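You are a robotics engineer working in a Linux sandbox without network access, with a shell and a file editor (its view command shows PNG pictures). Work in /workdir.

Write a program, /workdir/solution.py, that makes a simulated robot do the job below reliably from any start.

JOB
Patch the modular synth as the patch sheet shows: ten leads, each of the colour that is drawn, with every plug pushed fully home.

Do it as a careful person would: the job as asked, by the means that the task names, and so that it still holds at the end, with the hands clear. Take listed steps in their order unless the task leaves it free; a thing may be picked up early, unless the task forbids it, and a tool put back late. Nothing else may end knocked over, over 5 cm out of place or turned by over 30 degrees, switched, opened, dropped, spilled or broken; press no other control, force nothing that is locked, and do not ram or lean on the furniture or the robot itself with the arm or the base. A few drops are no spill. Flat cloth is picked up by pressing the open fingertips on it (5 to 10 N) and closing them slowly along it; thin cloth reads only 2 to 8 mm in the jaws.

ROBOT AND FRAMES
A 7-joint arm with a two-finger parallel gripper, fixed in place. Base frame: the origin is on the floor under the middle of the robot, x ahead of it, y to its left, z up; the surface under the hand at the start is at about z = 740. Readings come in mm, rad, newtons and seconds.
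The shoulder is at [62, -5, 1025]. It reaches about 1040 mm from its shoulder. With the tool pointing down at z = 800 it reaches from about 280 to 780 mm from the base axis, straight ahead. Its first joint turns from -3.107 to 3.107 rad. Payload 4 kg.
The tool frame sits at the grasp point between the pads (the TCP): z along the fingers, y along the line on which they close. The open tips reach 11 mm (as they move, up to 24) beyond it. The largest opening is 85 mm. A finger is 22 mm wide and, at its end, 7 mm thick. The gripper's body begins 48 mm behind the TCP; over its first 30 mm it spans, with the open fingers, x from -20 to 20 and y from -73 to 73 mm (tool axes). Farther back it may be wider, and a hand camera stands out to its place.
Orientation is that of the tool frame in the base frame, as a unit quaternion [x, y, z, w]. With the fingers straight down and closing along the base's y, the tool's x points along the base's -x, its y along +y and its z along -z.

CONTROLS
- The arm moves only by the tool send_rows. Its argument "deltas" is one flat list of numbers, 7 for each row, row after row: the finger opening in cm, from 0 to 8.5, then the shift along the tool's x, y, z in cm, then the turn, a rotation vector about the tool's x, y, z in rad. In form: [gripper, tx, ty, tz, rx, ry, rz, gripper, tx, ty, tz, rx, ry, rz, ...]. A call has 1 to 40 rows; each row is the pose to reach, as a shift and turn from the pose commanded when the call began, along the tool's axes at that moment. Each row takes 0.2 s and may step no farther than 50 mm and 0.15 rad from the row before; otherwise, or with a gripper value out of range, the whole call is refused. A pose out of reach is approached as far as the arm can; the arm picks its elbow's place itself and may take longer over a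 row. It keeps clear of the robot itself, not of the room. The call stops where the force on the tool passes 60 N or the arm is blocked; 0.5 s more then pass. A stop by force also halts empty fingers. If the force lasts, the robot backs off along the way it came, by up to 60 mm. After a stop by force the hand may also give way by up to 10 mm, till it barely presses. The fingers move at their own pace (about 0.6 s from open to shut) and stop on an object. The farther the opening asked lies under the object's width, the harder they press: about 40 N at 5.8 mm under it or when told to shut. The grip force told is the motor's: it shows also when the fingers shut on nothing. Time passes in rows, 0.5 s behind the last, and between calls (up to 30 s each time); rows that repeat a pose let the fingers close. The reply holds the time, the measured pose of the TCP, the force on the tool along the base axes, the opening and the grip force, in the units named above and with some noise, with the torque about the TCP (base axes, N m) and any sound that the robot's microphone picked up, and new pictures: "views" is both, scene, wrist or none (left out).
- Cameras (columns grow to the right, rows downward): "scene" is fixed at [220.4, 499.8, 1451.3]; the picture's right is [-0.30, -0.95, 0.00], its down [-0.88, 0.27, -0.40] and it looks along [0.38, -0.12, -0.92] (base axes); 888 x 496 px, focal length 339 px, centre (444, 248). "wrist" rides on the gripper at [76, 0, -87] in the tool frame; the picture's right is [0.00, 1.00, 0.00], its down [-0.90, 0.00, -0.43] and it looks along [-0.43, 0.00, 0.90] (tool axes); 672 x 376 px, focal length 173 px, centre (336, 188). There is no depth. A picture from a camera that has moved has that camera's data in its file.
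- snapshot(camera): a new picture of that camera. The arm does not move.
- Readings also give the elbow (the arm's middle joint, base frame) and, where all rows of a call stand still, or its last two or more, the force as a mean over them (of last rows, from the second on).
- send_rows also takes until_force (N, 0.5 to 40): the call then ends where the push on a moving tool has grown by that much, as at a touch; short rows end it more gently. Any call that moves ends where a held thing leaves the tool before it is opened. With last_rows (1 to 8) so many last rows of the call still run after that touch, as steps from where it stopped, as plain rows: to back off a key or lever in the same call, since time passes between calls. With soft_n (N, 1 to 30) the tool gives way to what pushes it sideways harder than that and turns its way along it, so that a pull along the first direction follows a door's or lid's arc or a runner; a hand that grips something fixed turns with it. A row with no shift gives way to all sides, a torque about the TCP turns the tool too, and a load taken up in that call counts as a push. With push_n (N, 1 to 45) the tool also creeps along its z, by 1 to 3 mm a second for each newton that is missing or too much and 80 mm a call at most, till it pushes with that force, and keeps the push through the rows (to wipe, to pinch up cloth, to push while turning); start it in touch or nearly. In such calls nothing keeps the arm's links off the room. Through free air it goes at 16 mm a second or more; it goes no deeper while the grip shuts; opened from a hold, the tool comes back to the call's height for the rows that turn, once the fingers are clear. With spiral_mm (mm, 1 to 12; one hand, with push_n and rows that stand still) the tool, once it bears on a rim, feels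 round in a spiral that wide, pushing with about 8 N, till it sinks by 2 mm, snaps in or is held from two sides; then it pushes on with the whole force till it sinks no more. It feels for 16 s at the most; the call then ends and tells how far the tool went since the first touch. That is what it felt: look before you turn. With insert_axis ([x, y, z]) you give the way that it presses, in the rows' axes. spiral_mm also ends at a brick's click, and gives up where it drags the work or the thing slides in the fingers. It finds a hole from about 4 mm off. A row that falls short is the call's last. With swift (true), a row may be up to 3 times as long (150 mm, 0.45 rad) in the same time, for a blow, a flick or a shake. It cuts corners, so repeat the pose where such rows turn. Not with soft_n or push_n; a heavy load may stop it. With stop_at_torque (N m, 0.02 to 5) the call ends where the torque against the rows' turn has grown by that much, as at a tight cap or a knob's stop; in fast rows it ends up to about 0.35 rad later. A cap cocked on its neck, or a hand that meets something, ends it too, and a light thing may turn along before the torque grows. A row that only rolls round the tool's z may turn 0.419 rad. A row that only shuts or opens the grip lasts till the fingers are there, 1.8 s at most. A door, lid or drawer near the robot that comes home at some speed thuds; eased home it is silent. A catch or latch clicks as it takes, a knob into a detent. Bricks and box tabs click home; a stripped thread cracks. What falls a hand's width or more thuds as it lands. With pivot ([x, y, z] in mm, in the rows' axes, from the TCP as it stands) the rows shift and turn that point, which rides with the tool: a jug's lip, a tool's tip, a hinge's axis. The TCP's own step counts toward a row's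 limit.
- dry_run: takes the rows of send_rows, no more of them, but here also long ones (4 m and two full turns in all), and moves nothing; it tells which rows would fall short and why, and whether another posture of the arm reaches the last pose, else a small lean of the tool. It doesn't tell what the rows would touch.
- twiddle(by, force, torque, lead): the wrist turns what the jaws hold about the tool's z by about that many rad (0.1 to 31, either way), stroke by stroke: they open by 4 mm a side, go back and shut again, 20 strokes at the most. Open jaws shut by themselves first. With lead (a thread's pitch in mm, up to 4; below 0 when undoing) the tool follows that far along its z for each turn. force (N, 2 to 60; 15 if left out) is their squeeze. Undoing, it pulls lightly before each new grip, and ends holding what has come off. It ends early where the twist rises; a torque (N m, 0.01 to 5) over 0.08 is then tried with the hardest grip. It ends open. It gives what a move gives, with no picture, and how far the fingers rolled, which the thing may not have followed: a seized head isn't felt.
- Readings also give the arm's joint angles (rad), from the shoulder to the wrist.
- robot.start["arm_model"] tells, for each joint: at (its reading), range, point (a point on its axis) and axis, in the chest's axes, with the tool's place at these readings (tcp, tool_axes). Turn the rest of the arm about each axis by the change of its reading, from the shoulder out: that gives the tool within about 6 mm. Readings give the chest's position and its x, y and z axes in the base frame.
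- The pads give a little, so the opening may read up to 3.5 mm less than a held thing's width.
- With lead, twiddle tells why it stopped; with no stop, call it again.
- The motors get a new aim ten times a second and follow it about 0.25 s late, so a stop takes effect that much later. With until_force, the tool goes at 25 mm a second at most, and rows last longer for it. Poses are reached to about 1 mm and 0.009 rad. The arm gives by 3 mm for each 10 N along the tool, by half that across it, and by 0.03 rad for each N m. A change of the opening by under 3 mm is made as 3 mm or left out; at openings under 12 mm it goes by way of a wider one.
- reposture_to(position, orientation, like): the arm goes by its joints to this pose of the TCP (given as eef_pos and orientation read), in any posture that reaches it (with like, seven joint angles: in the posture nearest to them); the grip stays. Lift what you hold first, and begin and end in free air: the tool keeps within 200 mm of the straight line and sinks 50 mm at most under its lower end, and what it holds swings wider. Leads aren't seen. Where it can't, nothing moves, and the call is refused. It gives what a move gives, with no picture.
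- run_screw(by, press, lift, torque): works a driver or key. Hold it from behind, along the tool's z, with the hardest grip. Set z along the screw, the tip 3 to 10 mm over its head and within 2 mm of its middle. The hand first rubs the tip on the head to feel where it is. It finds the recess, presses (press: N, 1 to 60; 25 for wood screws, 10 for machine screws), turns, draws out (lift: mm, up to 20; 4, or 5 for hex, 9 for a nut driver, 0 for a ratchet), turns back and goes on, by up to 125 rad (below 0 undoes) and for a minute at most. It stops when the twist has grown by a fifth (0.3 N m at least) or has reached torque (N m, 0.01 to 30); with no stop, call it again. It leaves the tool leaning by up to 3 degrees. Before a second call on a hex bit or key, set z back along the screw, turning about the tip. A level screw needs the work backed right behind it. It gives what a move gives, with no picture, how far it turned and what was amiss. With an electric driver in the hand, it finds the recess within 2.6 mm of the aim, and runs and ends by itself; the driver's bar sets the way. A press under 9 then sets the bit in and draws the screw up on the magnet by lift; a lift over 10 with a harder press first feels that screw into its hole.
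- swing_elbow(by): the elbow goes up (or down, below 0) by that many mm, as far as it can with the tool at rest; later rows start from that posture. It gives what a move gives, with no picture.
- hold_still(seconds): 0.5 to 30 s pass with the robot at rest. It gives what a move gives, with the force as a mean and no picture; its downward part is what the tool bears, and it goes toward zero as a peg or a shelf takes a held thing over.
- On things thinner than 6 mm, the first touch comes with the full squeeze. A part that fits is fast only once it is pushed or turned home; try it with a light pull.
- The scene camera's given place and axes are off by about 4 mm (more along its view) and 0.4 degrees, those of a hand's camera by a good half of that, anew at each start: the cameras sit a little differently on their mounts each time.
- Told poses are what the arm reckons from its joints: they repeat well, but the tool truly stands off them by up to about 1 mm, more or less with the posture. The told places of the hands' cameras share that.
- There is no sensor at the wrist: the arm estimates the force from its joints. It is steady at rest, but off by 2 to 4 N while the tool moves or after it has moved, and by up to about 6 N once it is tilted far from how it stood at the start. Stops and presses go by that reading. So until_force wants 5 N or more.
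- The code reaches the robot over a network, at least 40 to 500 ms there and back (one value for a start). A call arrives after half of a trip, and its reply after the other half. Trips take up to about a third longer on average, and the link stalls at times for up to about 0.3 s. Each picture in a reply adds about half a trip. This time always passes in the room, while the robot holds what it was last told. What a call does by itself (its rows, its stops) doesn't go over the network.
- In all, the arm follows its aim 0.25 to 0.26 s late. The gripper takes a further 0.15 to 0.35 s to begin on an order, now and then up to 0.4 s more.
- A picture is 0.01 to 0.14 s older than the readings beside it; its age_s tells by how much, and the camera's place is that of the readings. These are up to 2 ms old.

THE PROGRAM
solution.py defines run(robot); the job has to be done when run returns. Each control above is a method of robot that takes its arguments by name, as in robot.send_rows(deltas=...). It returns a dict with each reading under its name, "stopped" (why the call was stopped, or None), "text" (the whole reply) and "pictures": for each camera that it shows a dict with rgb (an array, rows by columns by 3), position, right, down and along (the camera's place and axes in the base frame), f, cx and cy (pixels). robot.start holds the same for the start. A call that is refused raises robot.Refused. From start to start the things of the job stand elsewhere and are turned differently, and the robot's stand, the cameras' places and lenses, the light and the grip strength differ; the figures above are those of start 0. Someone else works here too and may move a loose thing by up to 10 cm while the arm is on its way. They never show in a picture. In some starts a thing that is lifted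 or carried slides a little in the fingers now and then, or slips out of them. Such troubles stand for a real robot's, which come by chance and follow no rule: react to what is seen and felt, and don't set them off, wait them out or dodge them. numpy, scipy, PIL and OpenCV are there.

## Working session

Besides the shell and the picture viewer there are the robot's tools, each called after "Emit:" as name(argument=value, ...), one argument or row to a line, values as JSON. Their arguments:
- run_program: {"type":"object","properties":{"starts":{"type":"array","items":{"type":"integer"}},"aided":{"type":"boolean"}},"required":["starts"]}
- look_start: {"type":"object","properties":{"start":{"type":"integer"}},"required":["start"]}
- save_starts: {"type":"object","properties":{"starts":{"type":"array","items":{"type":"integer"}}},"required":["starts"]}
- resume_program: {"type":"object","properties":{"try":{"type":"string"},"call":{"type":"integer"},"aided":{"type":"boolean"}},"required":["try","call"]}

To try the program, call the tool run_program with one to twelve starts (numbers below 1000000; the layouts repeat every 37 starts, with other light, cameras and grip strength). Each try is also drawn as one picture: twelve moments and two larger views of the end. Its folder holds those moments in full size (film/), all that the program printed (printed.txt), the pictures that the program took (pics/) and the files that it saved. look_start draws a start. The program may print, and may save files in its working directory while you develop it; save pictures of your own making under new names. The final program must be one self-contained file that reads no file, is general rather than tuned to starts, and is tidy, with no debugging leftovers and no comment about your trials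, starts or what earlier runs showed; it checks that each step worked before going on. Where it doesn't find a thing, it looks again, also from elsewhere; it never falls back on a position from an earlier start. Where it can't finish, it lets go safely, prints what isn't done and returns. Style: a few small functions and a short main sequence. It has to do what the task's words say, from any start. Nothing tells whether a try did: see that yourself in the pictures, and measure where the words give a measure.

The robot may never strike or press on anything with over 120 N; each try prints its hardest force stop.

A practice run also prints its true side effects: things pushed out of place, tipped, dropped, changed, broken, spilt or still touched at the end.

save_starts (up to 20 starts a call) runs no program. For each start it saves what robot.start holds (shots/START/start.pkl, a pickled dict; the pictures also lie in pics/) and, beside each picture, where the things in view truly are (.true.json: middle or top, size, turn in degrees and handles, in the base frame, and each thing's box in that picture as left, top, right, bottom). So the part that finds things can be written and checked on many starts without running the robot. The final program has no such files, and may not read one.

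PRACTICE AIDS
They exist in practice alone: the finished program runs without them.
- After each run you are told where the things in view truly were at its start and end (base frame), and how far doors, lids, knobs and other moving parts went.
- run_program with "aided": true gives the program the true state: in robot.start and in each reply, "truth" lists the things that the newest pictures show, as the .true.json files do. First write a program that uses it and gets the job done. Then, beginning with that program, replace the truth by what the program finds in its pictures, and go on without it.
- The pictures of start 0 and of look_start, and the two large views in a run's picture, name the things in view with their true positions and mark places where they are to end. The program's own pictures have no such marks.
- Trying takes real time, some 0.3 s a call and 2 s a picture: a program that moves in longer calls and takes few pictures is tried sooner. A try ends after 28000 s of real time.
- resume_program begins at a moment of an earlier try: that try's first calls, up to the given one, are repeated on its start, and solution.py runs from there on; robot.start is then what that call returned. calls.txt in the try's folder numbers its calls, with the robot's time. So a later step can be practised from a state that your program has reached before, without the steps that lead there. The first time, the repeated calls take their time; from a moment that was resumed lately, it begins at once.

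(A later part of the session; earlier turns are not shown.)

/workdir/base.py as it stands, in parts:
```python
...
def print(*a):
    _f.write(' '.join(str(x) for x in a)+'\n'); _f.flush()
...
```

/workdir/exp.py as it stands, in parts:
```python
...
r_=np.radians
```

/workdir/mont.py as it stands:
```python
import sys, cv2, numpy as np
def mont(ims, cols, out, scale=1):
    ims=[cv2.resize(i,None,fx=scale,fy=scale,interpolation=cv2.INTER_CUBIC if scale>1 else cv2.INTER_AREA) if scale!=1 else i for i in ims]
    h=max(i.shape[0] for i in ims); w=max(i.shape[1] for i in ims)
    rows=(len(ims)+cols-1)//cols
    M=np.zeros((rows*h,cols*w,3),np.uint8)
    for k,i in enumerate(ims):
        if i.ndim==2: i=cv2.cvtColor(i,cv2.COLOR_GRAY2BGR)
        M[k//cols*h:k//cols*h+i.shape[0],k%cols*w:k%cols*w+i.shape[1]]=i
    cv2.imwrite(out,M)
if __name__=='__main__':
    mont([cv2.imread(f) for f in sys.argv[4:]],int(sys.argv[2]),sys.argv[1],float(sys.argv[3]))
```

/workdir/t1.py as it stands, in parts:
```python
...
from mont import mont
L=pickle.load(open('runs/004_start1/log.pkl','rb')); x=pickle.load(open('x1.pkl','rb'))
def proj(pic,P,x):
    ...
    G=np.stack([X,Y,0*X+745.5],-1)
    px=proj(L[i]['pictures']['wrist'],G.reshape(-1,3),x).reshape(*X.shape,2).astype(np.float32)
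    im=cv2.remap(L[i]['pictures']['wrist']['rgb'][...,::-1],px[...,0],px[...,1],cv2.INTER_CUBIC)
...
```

```bash
cd /workdir; d=$(ls -d runs/* | tail -1); echo $d; grep -v "^chest\|^elbow\|^joint\|^orient\|^gri" $d/dbg.txt | cut -c1-210
```

```text
runs/006_start1
1 t 3.1 real 1.3 n 12 err [ 0.1 -0.4 -0.2] [-0.001  0.004  0.003] F [-0.5, -1.9, 0.5] w 85.1 0.1 [-0.134, 0.384, -0.695, 1.632, 0.257, 1.215, 0.955] None
2 t 6.3 real 2.5 n 13 err [ 0.3  0.5 -0.2] [ 0.002 -0.002 -0.   ] F [-0.4, -1.4, 1.6] w 85.1 0.0 [0.342, 0.503, -0.237, 1.527, 0.122, 1.129, -0.778] None
3 t 8.1 real 0.7 n 5 err [ 0.1  0.4 -0.3] [0.002 0.    0.   ] F [-0.5, -1.5, 1.8] w 11.2 0.0 [0.304, 0.763, -0.25, 1.672, 0.255, 0.74, -0.677] None
4 t 10.1 real 0.9 n 5 err [0.8 0.2 0.1] [ 0.002 -0.001 -0.   ] F [1.7, -2.1, 0.1] w 11.2 0.1 [0.426, 0.752, -0.052, 1.677, 0.052, 0.71, -1.203] None
5 t 13.7 real 1.4 n 15 err [ 0.1 -0.6  9.2] [ 0.002 -0.001 -0.   ] F [-0.6, -1.8, 0.4] w 11.2 0.5 [0.429, 0.791, -0.047, 1.689, 0.052, 0.663, -1.201] stopped in row 14: the force on the tool changed by as much 
stopped in row 14: the force on the tool changed by as much as was asked; the commanded pose now lies on the row's line, as far along as the tool got [500.1 219.4 764.2]
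[500.3, 219.5, 764.2] [-0.27, -1.57, -0.2]
6 t 15.7 real 0.5 n 1 err [0.9 0.5 0.2] [ 0.003  0.001 -0.002] F [1.2, -1.0, 0.0] w 11.2 0.0 [0.429, 0.724, -0.049, 1.67, 0.045, 0.744, -1.197] None
7 t 17.9 real 0.9 n 6 err [ 0.1  1.2 -0.1] [-0.001  0.004 -0.004] F [-0.1, -0.9, 2.0] w 11.2 0.1 [1.374, 1.0, 0.7, 1.857, 0.452, 0.511, -2.032] None
8 t 21.1 real 1.3 n 15 err [ 0.   0.9 10.2] [-0.001  0.004 -0.004] F [-0.1, 0.0, 3.6] w 11.2 0.1 [1.372, 1.047, 0.695, 1.852, 0.44, 0.478, -2.051] stopped in row 13: the force on the tool changed by as much as 
stopped in row 13: the force on the tool changed by as much as was asked; the commanded pose now lies on the row's line, as far along as the tool got [500.  220.9 765.2]
[500.1, 220.8, 765.2] [0.11, -0.13, 3.23]
9 t 23.1 real 0.4 n 1 err [0.3 0.1 0. ] [ 0.002 -0.003 -0.002] F [2.5, -1.4, 0.1] w 11.2 0.0 [1.379, 0.963, 0.71, 1.864, 0.45, 0.527, -2.005] None
10 t 25.1 real 1.3 n 7 err [0.5 0.2 0.4] [-0.002 -0.001  0.005] F [0.9, -0.4, 1.7] w 26.5 0.2 [1.518, 0.97, 0.951, 1.976, 0.845, -0.22, -1.759] None
11 t 26.8 real 1.0 n 4 err [ 1.  -0.5  0.7] [-0.002  0.001  0.005] F [2.0, 0.0, 0.9] w 26.5 0.1 [1.543, 1.173, 0.998, 1.974, 0.71, -0.36, -1.78] None
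12 t 28.5 real 1.8 n 1 err [ 1.  -0.3  0.7] [-0.002  0.001  0.005] F [2.1, 0.4, 0.5] w 10.8 33.8 [1.543, 1.171, 0.997, 1.974, 0.71, -0.36, -1.778] None
tip in tool [1.55165043e+01 1.04906990e-14 4.41525433e+01]
13 t 30.1 real 2.1 n 4 err [ 1.3 -1.   0.6] [-0.001 -0.001  0.007] F [0.1, 0.2, -0.5] w 10.8 33.8 [1.515, 0.969, 0.949, 1.979, 0.822, -0.222, -1.737] None
14 t 33.0 real 4.1 n 8 err [ 0.2 -1.1  0.2] [ 0.004 -0.002  0.008] F [1.3, -0.4, 1.2] w 10.8 33.6 [0.108, 0.653, -0.44, 1.553, 0.307, 1.005, -0.733] None
15 t 34.8 real 3.3 n 4 err [ 0.2 -0.7 -0.9] [ 0.004 -0.     0.004] F [-1.3, -1.5, 1.7] w 10.8 33.9 [0.12, 0.757, -0.401, 1.518, 0.339, 0.934, -0.721] None
16 t 36.1 real 2.1 n 1 err [ 0.4 -0.9 -0.6] [ 0.004 -0.     0.004] F [-1.3, -1.7, 1.6] w 10.8 33.5 [0.12, 0.761, -0.401, 1.515, 0.339, 0.934, -0.719] None
17 t 37.4 real 1.2 n 1 err [ 0.3 -0.5 -0.2] [ 0.004 -0.     0.004] F [-1.3, -1.6, 1.6] w 10.8 33.8 [0.119, 0.766, -0.4, 1.511, 0.339, 0.934, -0.717] None
18 t 38.6 real 1.2 n 1 err [ 0.3 -0.8 -0.6] [ 0.004 -0.     0.004] F [-0.9, -1.7, 1.7] w 10.8 33.7 [0.12, 0.771, -0.398, 1.508, 0.34, 0.932, -0.717] None
19 t 39.9 real 1.6 n 1 err [ 0.4 -0.7 -0.1] [ 0.004 -0.     0.004] F [-1.8, -1.0, 2.2] w 10.8 33.9 [0.119, 0.775, -0.398, 1.503, 0.34, 0.932, -0.714] None
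20 t 41.2 real 1.5 n 1 err [-0.4 -0.5  0.5] [ 0.004 -0.     0.004] F [-2.1, -1.4, 3.8] w 10.8 33.5 [0.12, 0.777, -0.396, 1.501, 0.34, 0.93, -0.716] None
21 t 42.4 real 1.2 n 1 err [-0.7 -0.3  1. ] [ 0.002 -0.002  0.004] F [-4.4, -1.6, 6.3] w 10.8 33.8 [0.12, 0.78, -0.396, 1.496, 0.34, 0.935, -0.712] None
22 t 43.6 real 1.8 n 1 err [-0.  -0.7  0.4] [ 0.004 -0.002  0.004] F [-3.3, -1.7, 4.6] w 10.8 33.9 [0.12, 0.787, -0.394, 1.492, 0.342, 0.932, -0.712] None
23 t 44.9 real 1.2 n 1 err [-1.1 -0.5  1.5] [ 0.002 -0.004  0.004] F [-5.3, -1.9, 6.6] w 10.8 34.0 [0.12, 0.789, -0.394, 1.487, 0.342, 0.935, -0.71] None
24 t 46.3 real 1.5 n 1 err [-2.  -0.3  2.3] [ 0.002 -0.006  0.004] F [-7.7, -2.6, 8.1] w 10.8 33.5 [0.12, 0.792, -0.394, 1.482, 0.34, 0.941, -0.707] None
25 t 47.5 real 1.6 n 1 err [-3.1 -0.2  3.4] [ 0.002 -0.006  0.004] F [-8.8, -2.7, 10.1] w 10.8 33.8 [0.122, 0.794, -0.394, 1.48, 0.34, 0.941, -0.707] None
clock: 47.5
eef_pos: [558.9, 182.9, 827.7]
ft_force: [-8.8, -2.7, 10.1]
mean force: [-8.83, -2.69, 10.01]
torque: [0.21, 0.04, 0.22]
26 t 49.2 real 2.2 n 1 err [-3.2 -0.2  3.5] [ 0.002 -0.006  0.004] F [-1.9, -1.9, 1.5] w 17.6 0.1 [0.12, 0.794, -0.393, 1.48, 0.339, 0.941, -0.707] None
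27 t 50.5 real 1.1 n 2 err [-0.8 -1.4 -0.3] [ 0.008 -0.002  0.004] F [-0.3, -0.8, 0.3] w 17.6 0.0 [0.106, 0.73, -0.412, 1.435, 0.307, 1.04, -0.675] None
28 t 51.8 real 1.2 n 3 err [ 0.1 -0.7  0. ] [0.006 0.002 0.004] F [0.8, -1.1, 0.3] w 17.6 0.1 [0.271, 0.586, -0.422, 1.607, 0.271, 1.0, -0.873] None
```

```bash
cd /workdir; cat > show.py <<'E'
import sys,glob,pickle,cv2
from mont import mont
# show.py run cols scale items(12w,13s,...) 
d=sorted(glob.glob(f'runs/{sys.argv[1]}*'))[-1]
L=pickle.load(open(d+'/log.pkl','rb')); ims=[]
for it in sys.argv[4:]:
    it,*crop=it.split(':')
    im=L[int(it[:-1])]['pictures']['wrist' if it[-1]=='w' else 'scene']['rgb'][...,::-1].copy()
    if crop:
        c=list(map(int,crop[0].split(','))); im=cv2.resize(im[c[1]:c[3],c[0]:c[2]],None,fx=672/(c[2]-c[0]),fy=672/(c[2]-c[0]),interpolation=cv2.INTER_CUBIC)
    cv2.putText(im,it,(5,18),0,.6,(255,255,255),2); ims.append(im)
mont(ims,int(sys.argv[2]),'v/a.png',float(sys.argv[3]))
E
python3 show.py 006 3 1 10w 12w 13w 14w 15w 25w 13s:120,80,456,268 15s:120,120,456,308 27s:120,120,456,308 26w 27w 28w
```

```text
(no output)
```

View /workdir/v/a.png

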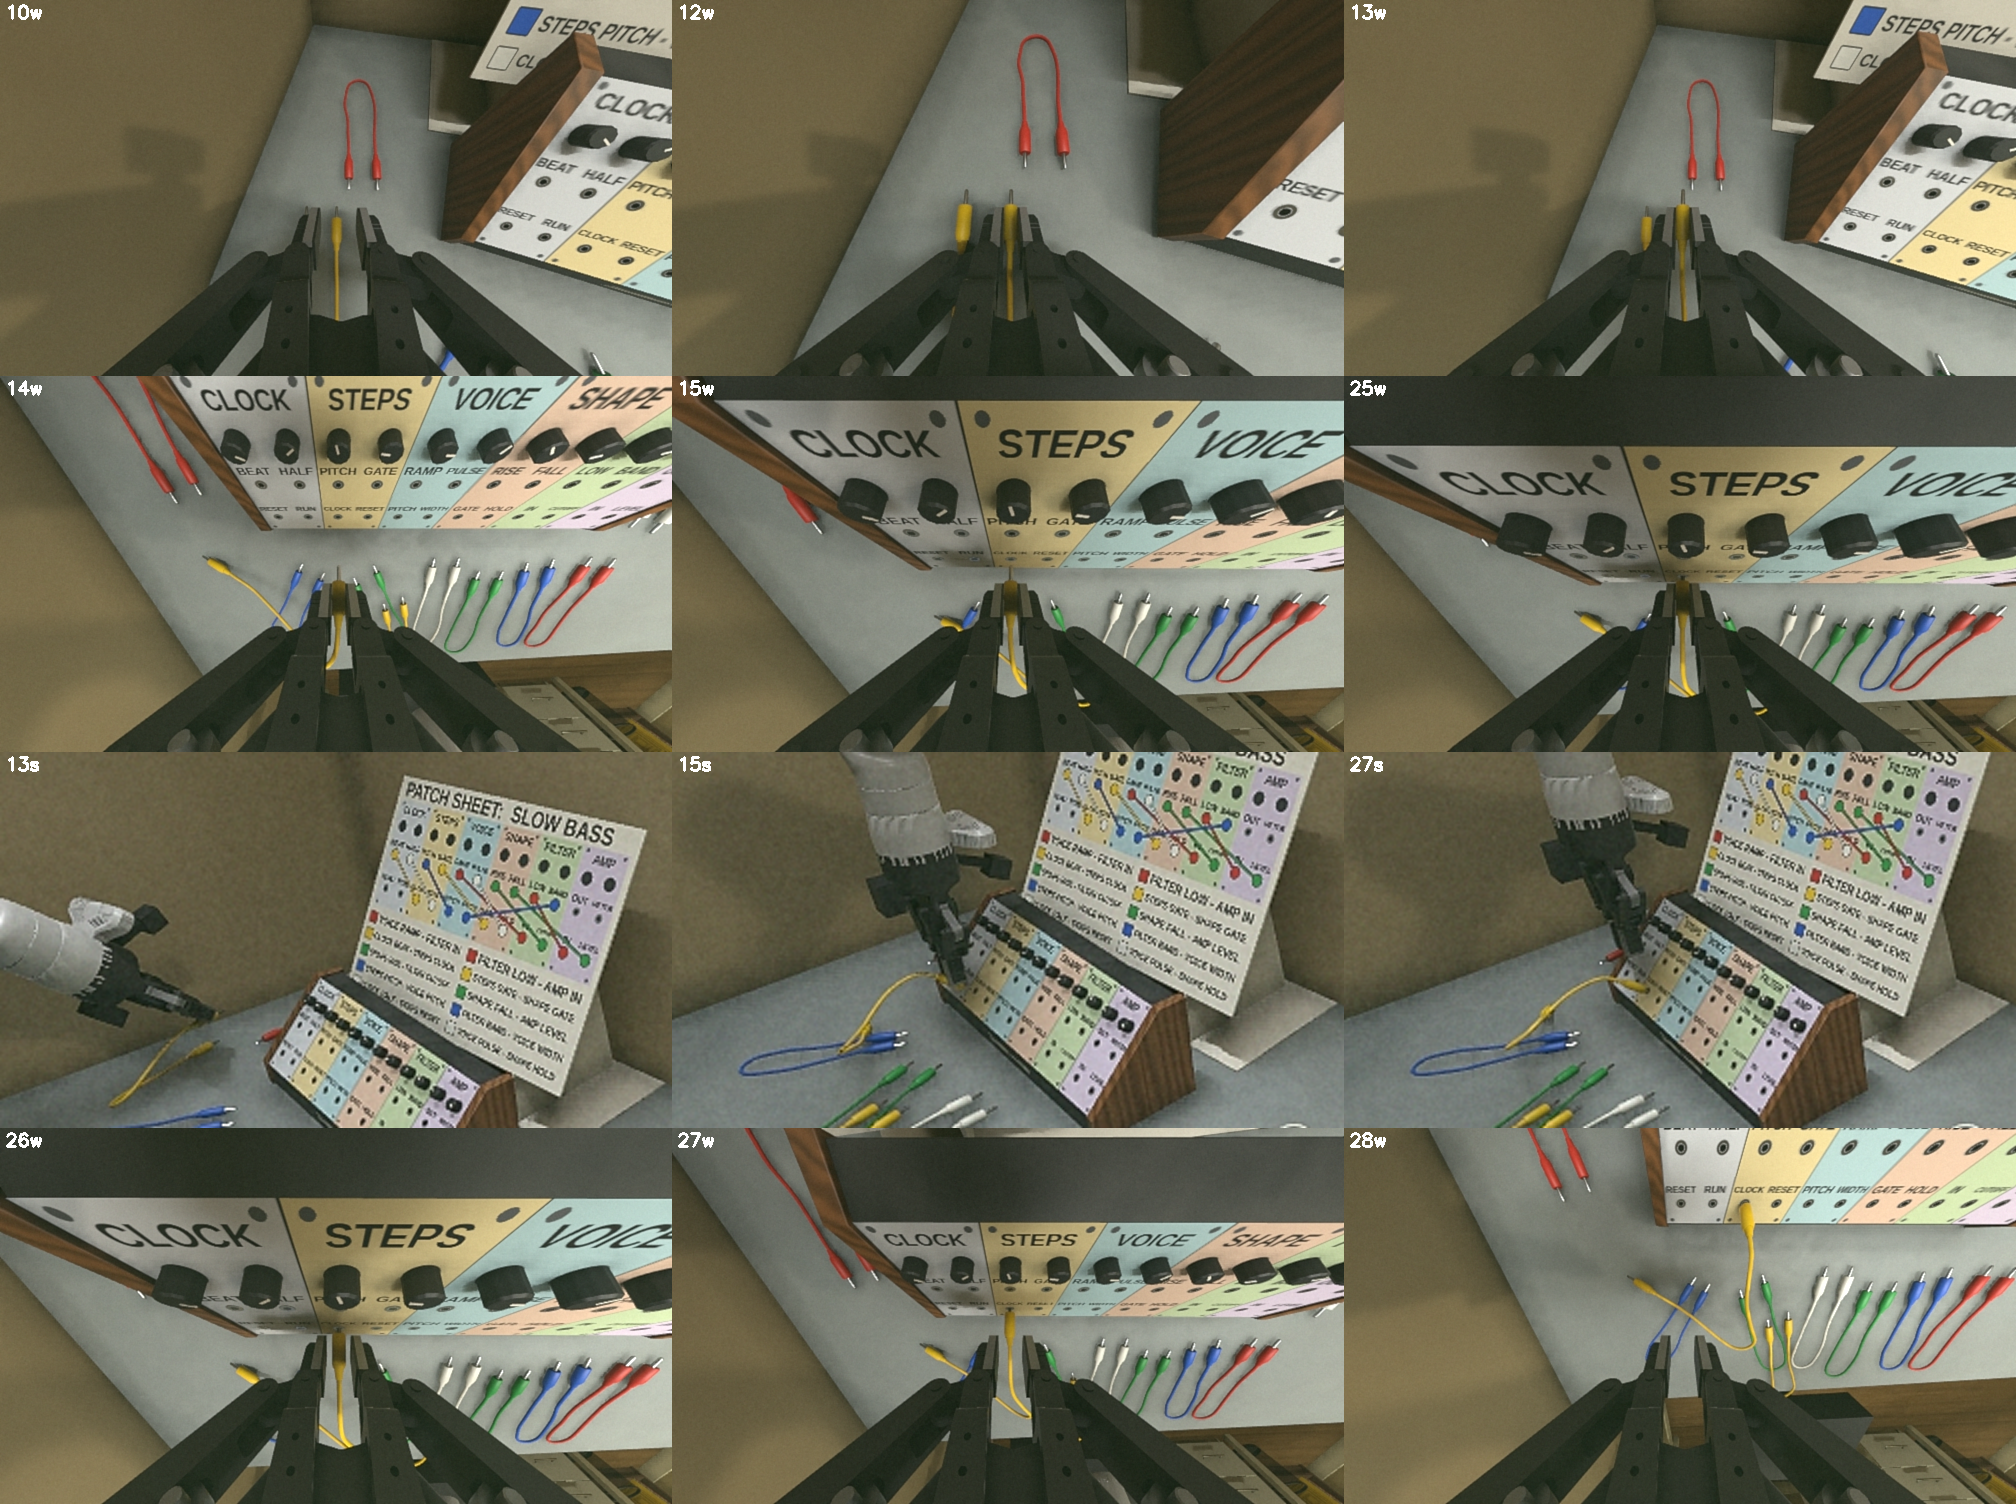

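```bash
cd /workdir; cat > t2.py <<'E'
import pickle,cv2,numpy as np,time
from mont import mont
UP=np.array([0,0,1.])
def project(pic,P):
    q=(P-pic['position'])@np.array([pic['right'],pic['down'],pic['along']]).T
    z=np.maximum(q[...,2:],1.)
    return q[...,:2]/z*pic['f']+[pic['cx']-.5,pic['cy']-.5]
def sample(img,px):
    sh=px.shape[:-1]; p=px.reshape(-1,2).astype(np.float32); n=len(p)
    p=np.concatenate([p,np.zeros((-n%1024,2),np.float32)]).reshape(-1,1024,2)
    o=cv2.remap(img,p,None,cv2.INTER_LINEAR,borderMode=cv2.BORDER_CONSTANT,borderValue=0)
    return o.reshape(-1,*img.shape[2:])[:n].reshape(*sh,*img.shape[2:])
def axes(yaw):
    f=np.array([np.cos(yaw),np.sin(yaw),0]); return np.cross(f,UP),(f+UP)*.5**.5,(UP-f)*.5**.5
TINT=np.array([[190,194,197],[226,202,135],[160,195,195],[226,180,150],[185,205,145],[200,180,200]],float)
pts=[(60*m-150+du,v) for m in range(6) for du in (-20,0,20) for v in (-12,24,50)]
col=[TINT[m] for m in range(6) for _ in range(9)]
for u in range(-150,151,30): pts+=[(u,-30),(u,113)]; col+=[(45,48,42)]*2
for v in (0,40,80): pts+=[(-186,v),(186,v)]; col+=[(115,75,45)]*2
pts=np.array(pts,float); col=np.array(col,float)
def feats(c):
    l=np.log(c+12); return np.stack([l.mean(-1)*.35,l[...,0]-l[...,1],l[...,2]-l[...,1]],-1).astype(np.float32)
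T=feats(col); T-=T.mean(0); T/=np.linalg.norm(T)
def score(pics,X,yaw):
    u,v,n=axes(yaw); P=X[:,None]+pts[:,:1]*u+pts[:,1:]*v; out=[]
    for p in pics:
        f=sample(p['F'],project(p,P)); f-=f.mean(1,keepdims=True)
        out.append((f*T).sum((1,2))/(np.sqrt((f*f).sum((1,2)))+.2))
    return np.array(out)
def coarse(pics):
    for p in pics: p['F']=cv2.GaussianBlur(feats(p['rgb'].astype(float)),(0,0),1.2)
    g=np.mgrid[-200:900:16,-700:900:16].reshape(2,-1).T; r=np.hypot(*g.T); g=g[(r>350)&(r<900)]
    X=np.c_[g,np.full(len(g),791.5)]; best=[]
    for yaw in np.radians(np.arange(-90,91,5)):
        Y=X[X[:,:2]@[np.cos(yaw),np.sin(yaw)]>350]
        s=np.clip(score(pics,Y,yaw),0,1); s=(s**2).sum(0); k=s.argmax(); best.append((s[k],Y[k],yaw))
    best.sort(key=lambda b:-b[0]); out=[]
    for _,x,y0 in best[:4]:
        Y=x+np.mgrid[-14:15:2,-14:15:2,0:1].reshape(3,-1).T
        for yaw in y0+np.radians(np.arange(-4,4.1,1)):
            s=np.clip(score(pics,Y,yaw),0,1); k=(s**2).sum(0).argmax(); out.append(((s[:,k]**2).sum(),Y[k],yaw,s[:,k]))
    return max(out,key=lambda b:b[0])
if __name__=='__main__':
    ims=[];R={}
    for s in range(25):
        d=pickle.load(open(f'shots/{s}/start.pkl','rb')); t=time.time()
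        b=coarse(list(d['pictures'].values())); R[s]=b
        print(s,b[1],round(np.degrees(b[2])),b[3].round(2),round(time.time()-t,1))
    pickle.dump(R,open('coarse.pkl','wb'))
E
python3 t2.py
```

```text
0 [496.  490.  791.5] 43 [0.88 0.71] 1.2
1 [554.   78.  791.5] -5 [0.76 0.83] 1.0
2 [502.  484.  791.5] 44 [0.76 0.67] 0.9
3 [444.  390.  791.5] 42 [0.85 0.81] 1.0
4 [494.  372.  791.5] 45 [0.81 0.82] 1.0
5 [544.  132.  791.5] 1 [0.86 0.64] 0.9
6 [518.  476.  791.5] 44 [0.81 0.73] 1.0
7 [410.  402.  791.5] 42 [0.85 0.73] 1.1
8 [536.   14.  791.5] -4 [0.86 0.77] 1.0
9 [444.  528.  791.5] 44 [0.81 0.67] 1.1
10 [364.  490.  791.5] 45 [0.83 0.75] 1.1
11 [498.  482.  791.5] 44 [0.79 0.62] 1.0
12 [566.  -18.  791.5] 1 [0.81 0.7 ] 1.1
13 [338.  504.  791.5] 50 [0.87 0.44] 1.1
14 [580.   34.  791.5] 3 [0.83 0.88] 1.0
15 [564.  116.  791.5] 1 [0.83 0.85] 1.0
16 [378.  426.  791.5] 47 [0.84 0.63] 1.0
17 [344.  462.  791.5] 43 [0.78 0.55] 1.1
18 [536.  -68.  791.5] 0 [0.87 0.77] 1.0
19 [536.   64.  791.5] -1 [0.83 0.87] 1.1
20 [436.  476.  791.5] 43 [0.8  0.53] 1.1
21 [332.  466.  791.5] 43 [0.82 0.43] 1.0
22 [562.  450.  791.5] 45 [0.75 0.65] 1.0
23 [478.  446.  791.5] 49 [0.84 0.6 ] 1.0
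24 [548.   28.  791.5] 0 [0.8  0.85] 0.9
```

```bash
cd /workdir; cat > t3.py <<'E'
from t2 import *
R=pickle.load(open('coarse.pkl','rb')); ims=[]
for s in (0,1,3,5,8,12,13,14,16,17,21,23):
    d=pickle.load(open(f'shots/{s}/start.pkl','rb')); _,x,yaw,_=R[s]
    ty=np.radians(45 if yaw>.4 else 0); u,_,_=axes(ty); f=np.cross(UP,u)
    A,B=np.meshgrid(np.arange(-650,600,2.5),np.arange(450,-550,-2.5))
    G=x*[1,1,0]+[0,0,740]+A[...,None]*u+B[...,None]*f
    p=d['pictures']['scene']; im=sample(p['rgb'],project(p,G))[...,::-1].copy()
    im[::40,::2]=255; im[::2,20::40]=255
    c=(int((-x@u+650)/2.5),int((450+x@f)/2.5)); cv2.circle(im,c,20,(0,0,255),2)
    cv2.putText(im,str(s),(5,18),0,.6,(255,255,255),2); ims.append(im); print(s,round(x@f),round(x@u))
mont(ims,4,'v/a.png')
E
python3 t3.py
```

```text
0 697 4
1 554 -78
3 590 38
5 544 -132
8 536 -14
12 566 18
13 595 -117
14 580 -34
16 569 -34
17 570 -83
21 564 -95
23 653 23
```

View /workdir/v/a.png

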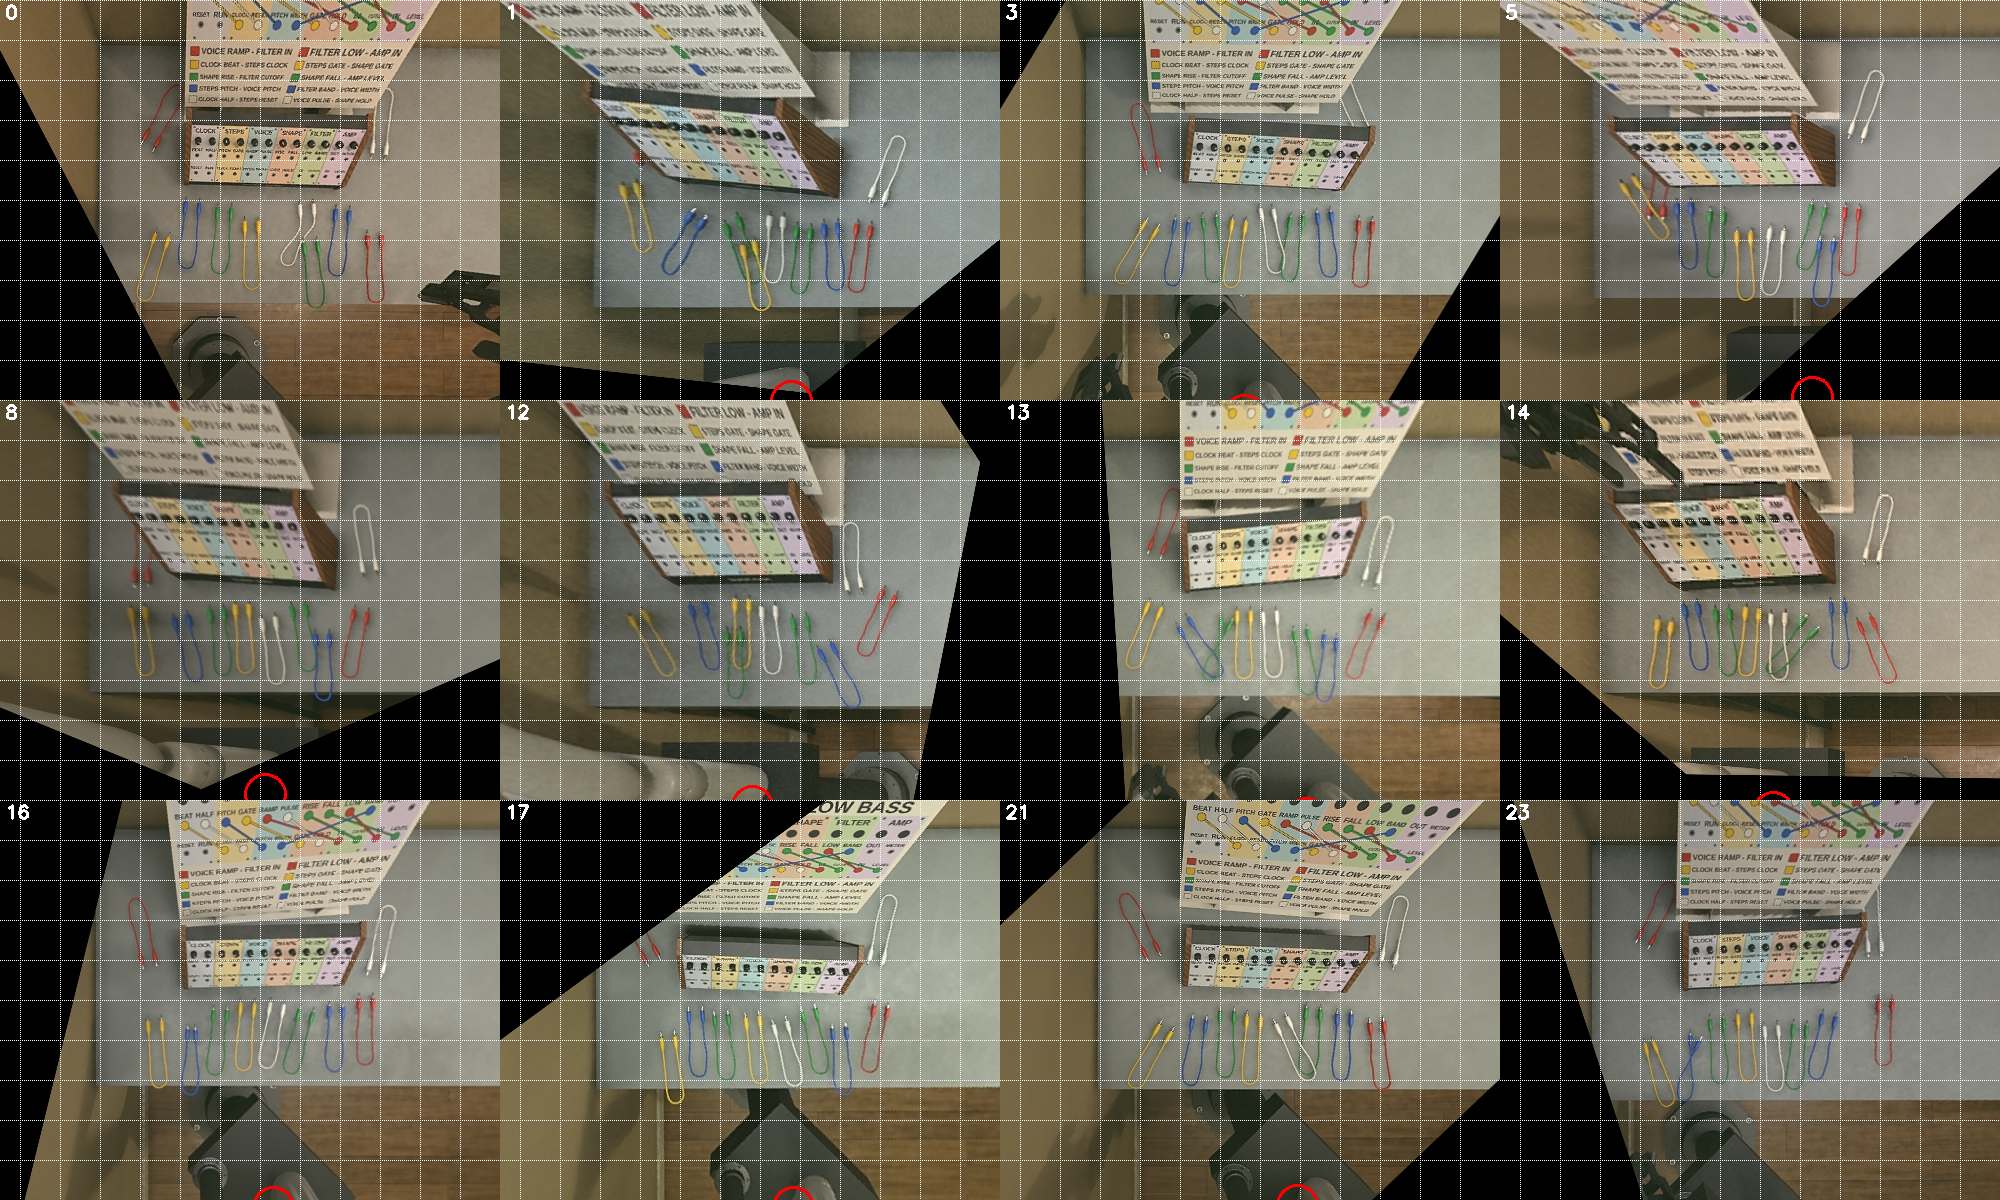

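```bash
cd /workdir; cat > t4.py <<'E'
import pickle,numpy as np,time
from scipy.spatial.transform import Rotation as Rot
np.set_printoptions(suppress=True,linewidth=200,precision=3)
def skew(a): return np.array([[0,-a[2],a[1]],[a[2],0,-a[0]],[-a[1],a[0],0]])
class Kin:
    def __init__(s,st):
        m=st['arm_model']; s.at=np.array(m['at']); s.pt=np.array(m['point'])+st['chest position']; s.ax=np.array(m['axis']); s.rng=np.array(m['range'])
        s.tcp=np.array(m['tcp'])+st['chest position']; s.R0=np.array(m['tool_axes']).T; s.S=[skew(a) for a in s.ax]
    def fk(s,q):
        R=np.eye(3); t=np.zeros(3); P=[];A=[]
        for i in range(7):
            P.append(R@s.pt[i]+t); A.append(R@s.ax[i]); d=q[i]-s.at[i]
            R=R@(np.eye(3)+np.sin(d)*s.S[i]+(1-np.cos(d))*s.S[i]@s.S[i]); t=P[-1]-R@s.pt[i]
        return R@s.tcp+t,R@s.R0,np.array(P),np.array(A)
    def step(s,q,p,R,W):
        for _ in range(4):
            p0,R0,P,A=s.fk(q); J=np.vstack([np.cross(A,p0-P).T/1000,A.T])
            e=np.r_[(p-p0)/1000,Rot.from_matrix(R@R0.T).as_rotvec()]
            q=q+W*(J.T@np.linalg.solve(J*W@J.T+1e-5*np.eye(6),e))
        return q
if __name__=='__main__':
  for r in ('004','006'):
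    L=pickle.load(open(f'runs/{r}_start1/log.pkl','rb')); k=Kin(L[0]); print(k.rng[:,1])
    for a,b in zip(L[:15],L[1:15]):
        q=np.array(a['joint angles']); pa,Ra,_,_=k.fk(q); pb,Rb,P,_=k.fk(np.array(b['joint angles']))
        w=Rot.from_matrix(Ra.T@Rb).as_rotvec()
        for t in np.linspace(0,1,12)[1:]: q=k.step(q,pa+(pb-pa)*t,Ra@Rot.from_rotvec(w*t).as_matrix(),np.ones(7))
        print(np.array(b['joint angles']),q-b['joint angles'],(pb-b['eef_pos']).round(1))
E
python3 t4.py
```

```text
[3.054 2.199 3.054 2.531 3.054 2.042 3.054]
[-0.264  0.579 -1.033  1.515  0.504  1.339  2.327] [-0.002  0.002 -0.004 -0.     0.003  0.001 -0.002] [ 0.2 -0.8  0.3]
[-0.208  0.613 -0.901  1.808  0.74   0.904  2.115] [-0.002  0.001 -0.003 -0.     0.002  0.001 -0.002] [ 0.6 -0.5 -0.2]
[-0.374  0.599 -0.829  1.958  0.885  0.674  2.147] [-0.001  0.001 -0.002 -0.     0.002  0.001 -0.002] [ 0.3 -0.4  0.1]
[ 0.075  0.688 -0.763  1.756  0.892  0.834  1.861] [-0.002  0.002 -0.004 -0.     0.003  0.002 -0.003] [-0.3  0.   0. ]
[ 0.079  0.77  -0.71   1.475  0.532  1.094  1.548] [-0.002  0.001 -0.004 -0.     0.003  0.001 -0.002] [-0.4  0.5 -0.4]
[-0.456  0.84  -1.105  1.665  0.812  1.162  2.976] [ 0.004 -0.006  0.011  0.    -0.009 -0.006  0.007] [-0.1  0.2  0. ]
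[-0.361  1.225 -1.756  1.784  1.189  1.667  3.06 ] [ 0.001 -0.388  0.457  0.    -0.33  -0.44   0.285] [0.4 0.  0.1]
[-0.246  1.484 -2.086  1.785  1.36   2.047  3.06 ] [-0.113 -0.255  0.3   -0.003 -0.168 -0.353  0.129] [0.3 0.  0.2]
[-0.243  1.482 -2.084  1.787  1.358  2.047  3.063] [ 0.001  0.001 -0.001  0.     0.001  0.001 -0.   ] [ 0.2 -0.3  0.4]
[-0.194  1.36  -1.662  1.789  1.321  2.049  3.058] [ 0.028  0.129 -0.148  0.001  0.068  0.172 -0.052] [-0.1 -0.1  0.4]
[ 0.052  1.236 -1.262  1.906  1.129  1.85   2.833] [-0.031  0.181 -0.204 -0.001  0.067  0.223 -0.112] [-0.4 -0.3  0.3]
[-0.021  1.367 -1.37   1.669  1.335  2.051  3.065] [ 0.025 -0.104  0.139  0.001 -0.075 -0.137  0.046] [-0.4 -0.2 -0.2]
[-0.019  1.367 -1.368  1.669  1.335  2.051  3.065] [-0.     0.001 -0.001 -0.     0.     0.001 -0.   ] [-0.4 -0.3 -0. ]
[-0.019  1.367 -1.368  1.669  1.335  2.051  3.065] [ 0. -0.  0.  0. -0. -0. -0.] [-0.4 -0.3 -0. ]
[3.054 2.199 3.054 2.531 3.054 2.042 3.054]
[-0.134  0.384 -0.695  1.632  0.257  1.215  0.955] [-0.008  0.003 -0.012 -0.     0.006  0.001 -0.006] [ 0.4 -0.   0.7]
[ 0.342  0.503 -0.237  1.527  0.122  1.129 -0.778] [-0.012  0.002 -0.019 -0.001  0.01   0.001 -0.009] [ 0.2 -0.8  0.6]
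[ 0.304  0.763 -0.25   1.672  0.255  0.74  -0.677] [ 0.016 -0.003  0.026  0.001 -0.026 -0.004  0.022] [-0.8 -0.5 -0.4]
[ 0.426  0.752 -0.052  1.677  0.052  0.71  -1.203] [-0.006  0.    -0.009 -0.     0.01   0.    -0.008] [0.9 0.  0.5]
[ 0.429  0.791 -0.047  1.689  0.052  0.663 -1.201] [-0.002  0.    -0.002 -0.     0.003  0.    -0.002] [ 0.1 -0.1 -0.3]
[ 0.429  0.724 -0.049  1.67   0.045  0.744 -1.197] [-0.002  0.    -0.003 -0.     0.003  0.    -0.003] [0.3 0.2 0.6]
[ 1.374  1.     0.7    1.857  0.452  0.511 -2.032] [-0.005 -0.003 -0.008 -0.     0.014  0.003 -0.012] [ 0.1 -0.7  0.3]
[ 1.372  1.047  0.695  1.852  0.44   0.478 -2.051] [-0.001 -0.001 -0.002 -0.     0.004  0.001 -0.003] [0.2 0.3 0.2]
[ 1.379  0.963  0.71   1.864  0.45   0.527 -2.005] [-0.002 -0.001 -0.004 -0.     0.006  0.001 -0.005] [-0.4  0.4  0.2]
[ 1.518  0.97   0.951  1.976  0.845 -0.22  -1.759] [-0.001 -0.001 -0.002 -0.    -0.005  0.001  0.005] [ 0.1 -0.4 -0. ]
[ 1.543  1.173  0.998  1.974  0.71  -0.36  -1.78 ] [-0.002 -0.003 -0.004 -0.    -0.007  0.003  0.01 ] [-0.3  0.4  0.2]
[ 1.543  1.171  0.997  1.974  0.71  -0.36  -1.778] [ 0.     0.     0.001  0.     0.001 -0.    -0.002] [-0.7  0.9  0.5]
[ 1.515  0.969  0.949  1.979  0.822 -0.222 -1.737] [ 0.006  0.006  0.012  0.     0.028 -0.008 -0.033] [-0.1 -0.5 -0.2]
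[ 0.108  0.653 -0.44   1.553  0.307  1.005 -0.733] [-0.034  0.012 -0.058 -0.001  0.043  0.01  -0.035] [-0.   0.3  0.5]
```

```bash
cd /workdir; cat > t5.py <<'E'
from t2 import *
from scipy.spatial.transform import Rotation as Rot
import itertools
def box(c,h,ang=0):
    P=np.array(list(itertools.product((-1,1),repeat=3)))*h
    return Rot.from_euler('y',ang,degrees=True).apply(P)+c
boxes=[box([83,0,-102],[15,20,15],-25.5),box([-50,0,-92],[13,20,20]),box([0,0,-63],[20,73,15]),box([0,46,-8],[11,3.5,19]),box([0,-46,-8],[11,3.5,19]),box([58,0,-158],[24,45,13]),box([0,0,-115],[38,38,30])]
ims=[]
for s in (0,6,18,2,8,12):
    d=pickle.load(open(f'shots/{s}/start.pkl','rb')); p=d['pictures']['scene']; R=Rot.from_quat(d['orientation']).as_matrix(); t=np.array(d['eef_pos'])
    c=project(p,t+R@[10,0,-85]); r=130*p['f']/((t+R@[10,0,-85]-p['position'])@p['along']); k=300/r
    M=np.array([[k,0,300-k*c[0]],[0,k,300-k*c[1]]]); im=cv2.warpAffine(p['rgb'][...,::-1],M,(600,600),flags=cv2.INTER_CUBIC)
    im=(255*(im/255.)**.6).astype(np.uint8)
    for b in boxes:
        q=(project(p,b@R.T+t)@M[:,:2].T+M[:,2]).astype(np.int32); cv2.polylines(im,[cv2.convexHull(q)],True,(0,255,0),1)
    ims.append(im)
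mont(ims,3,'v/a.png')
E
python3 t5.py
```

```text
(no output)
```

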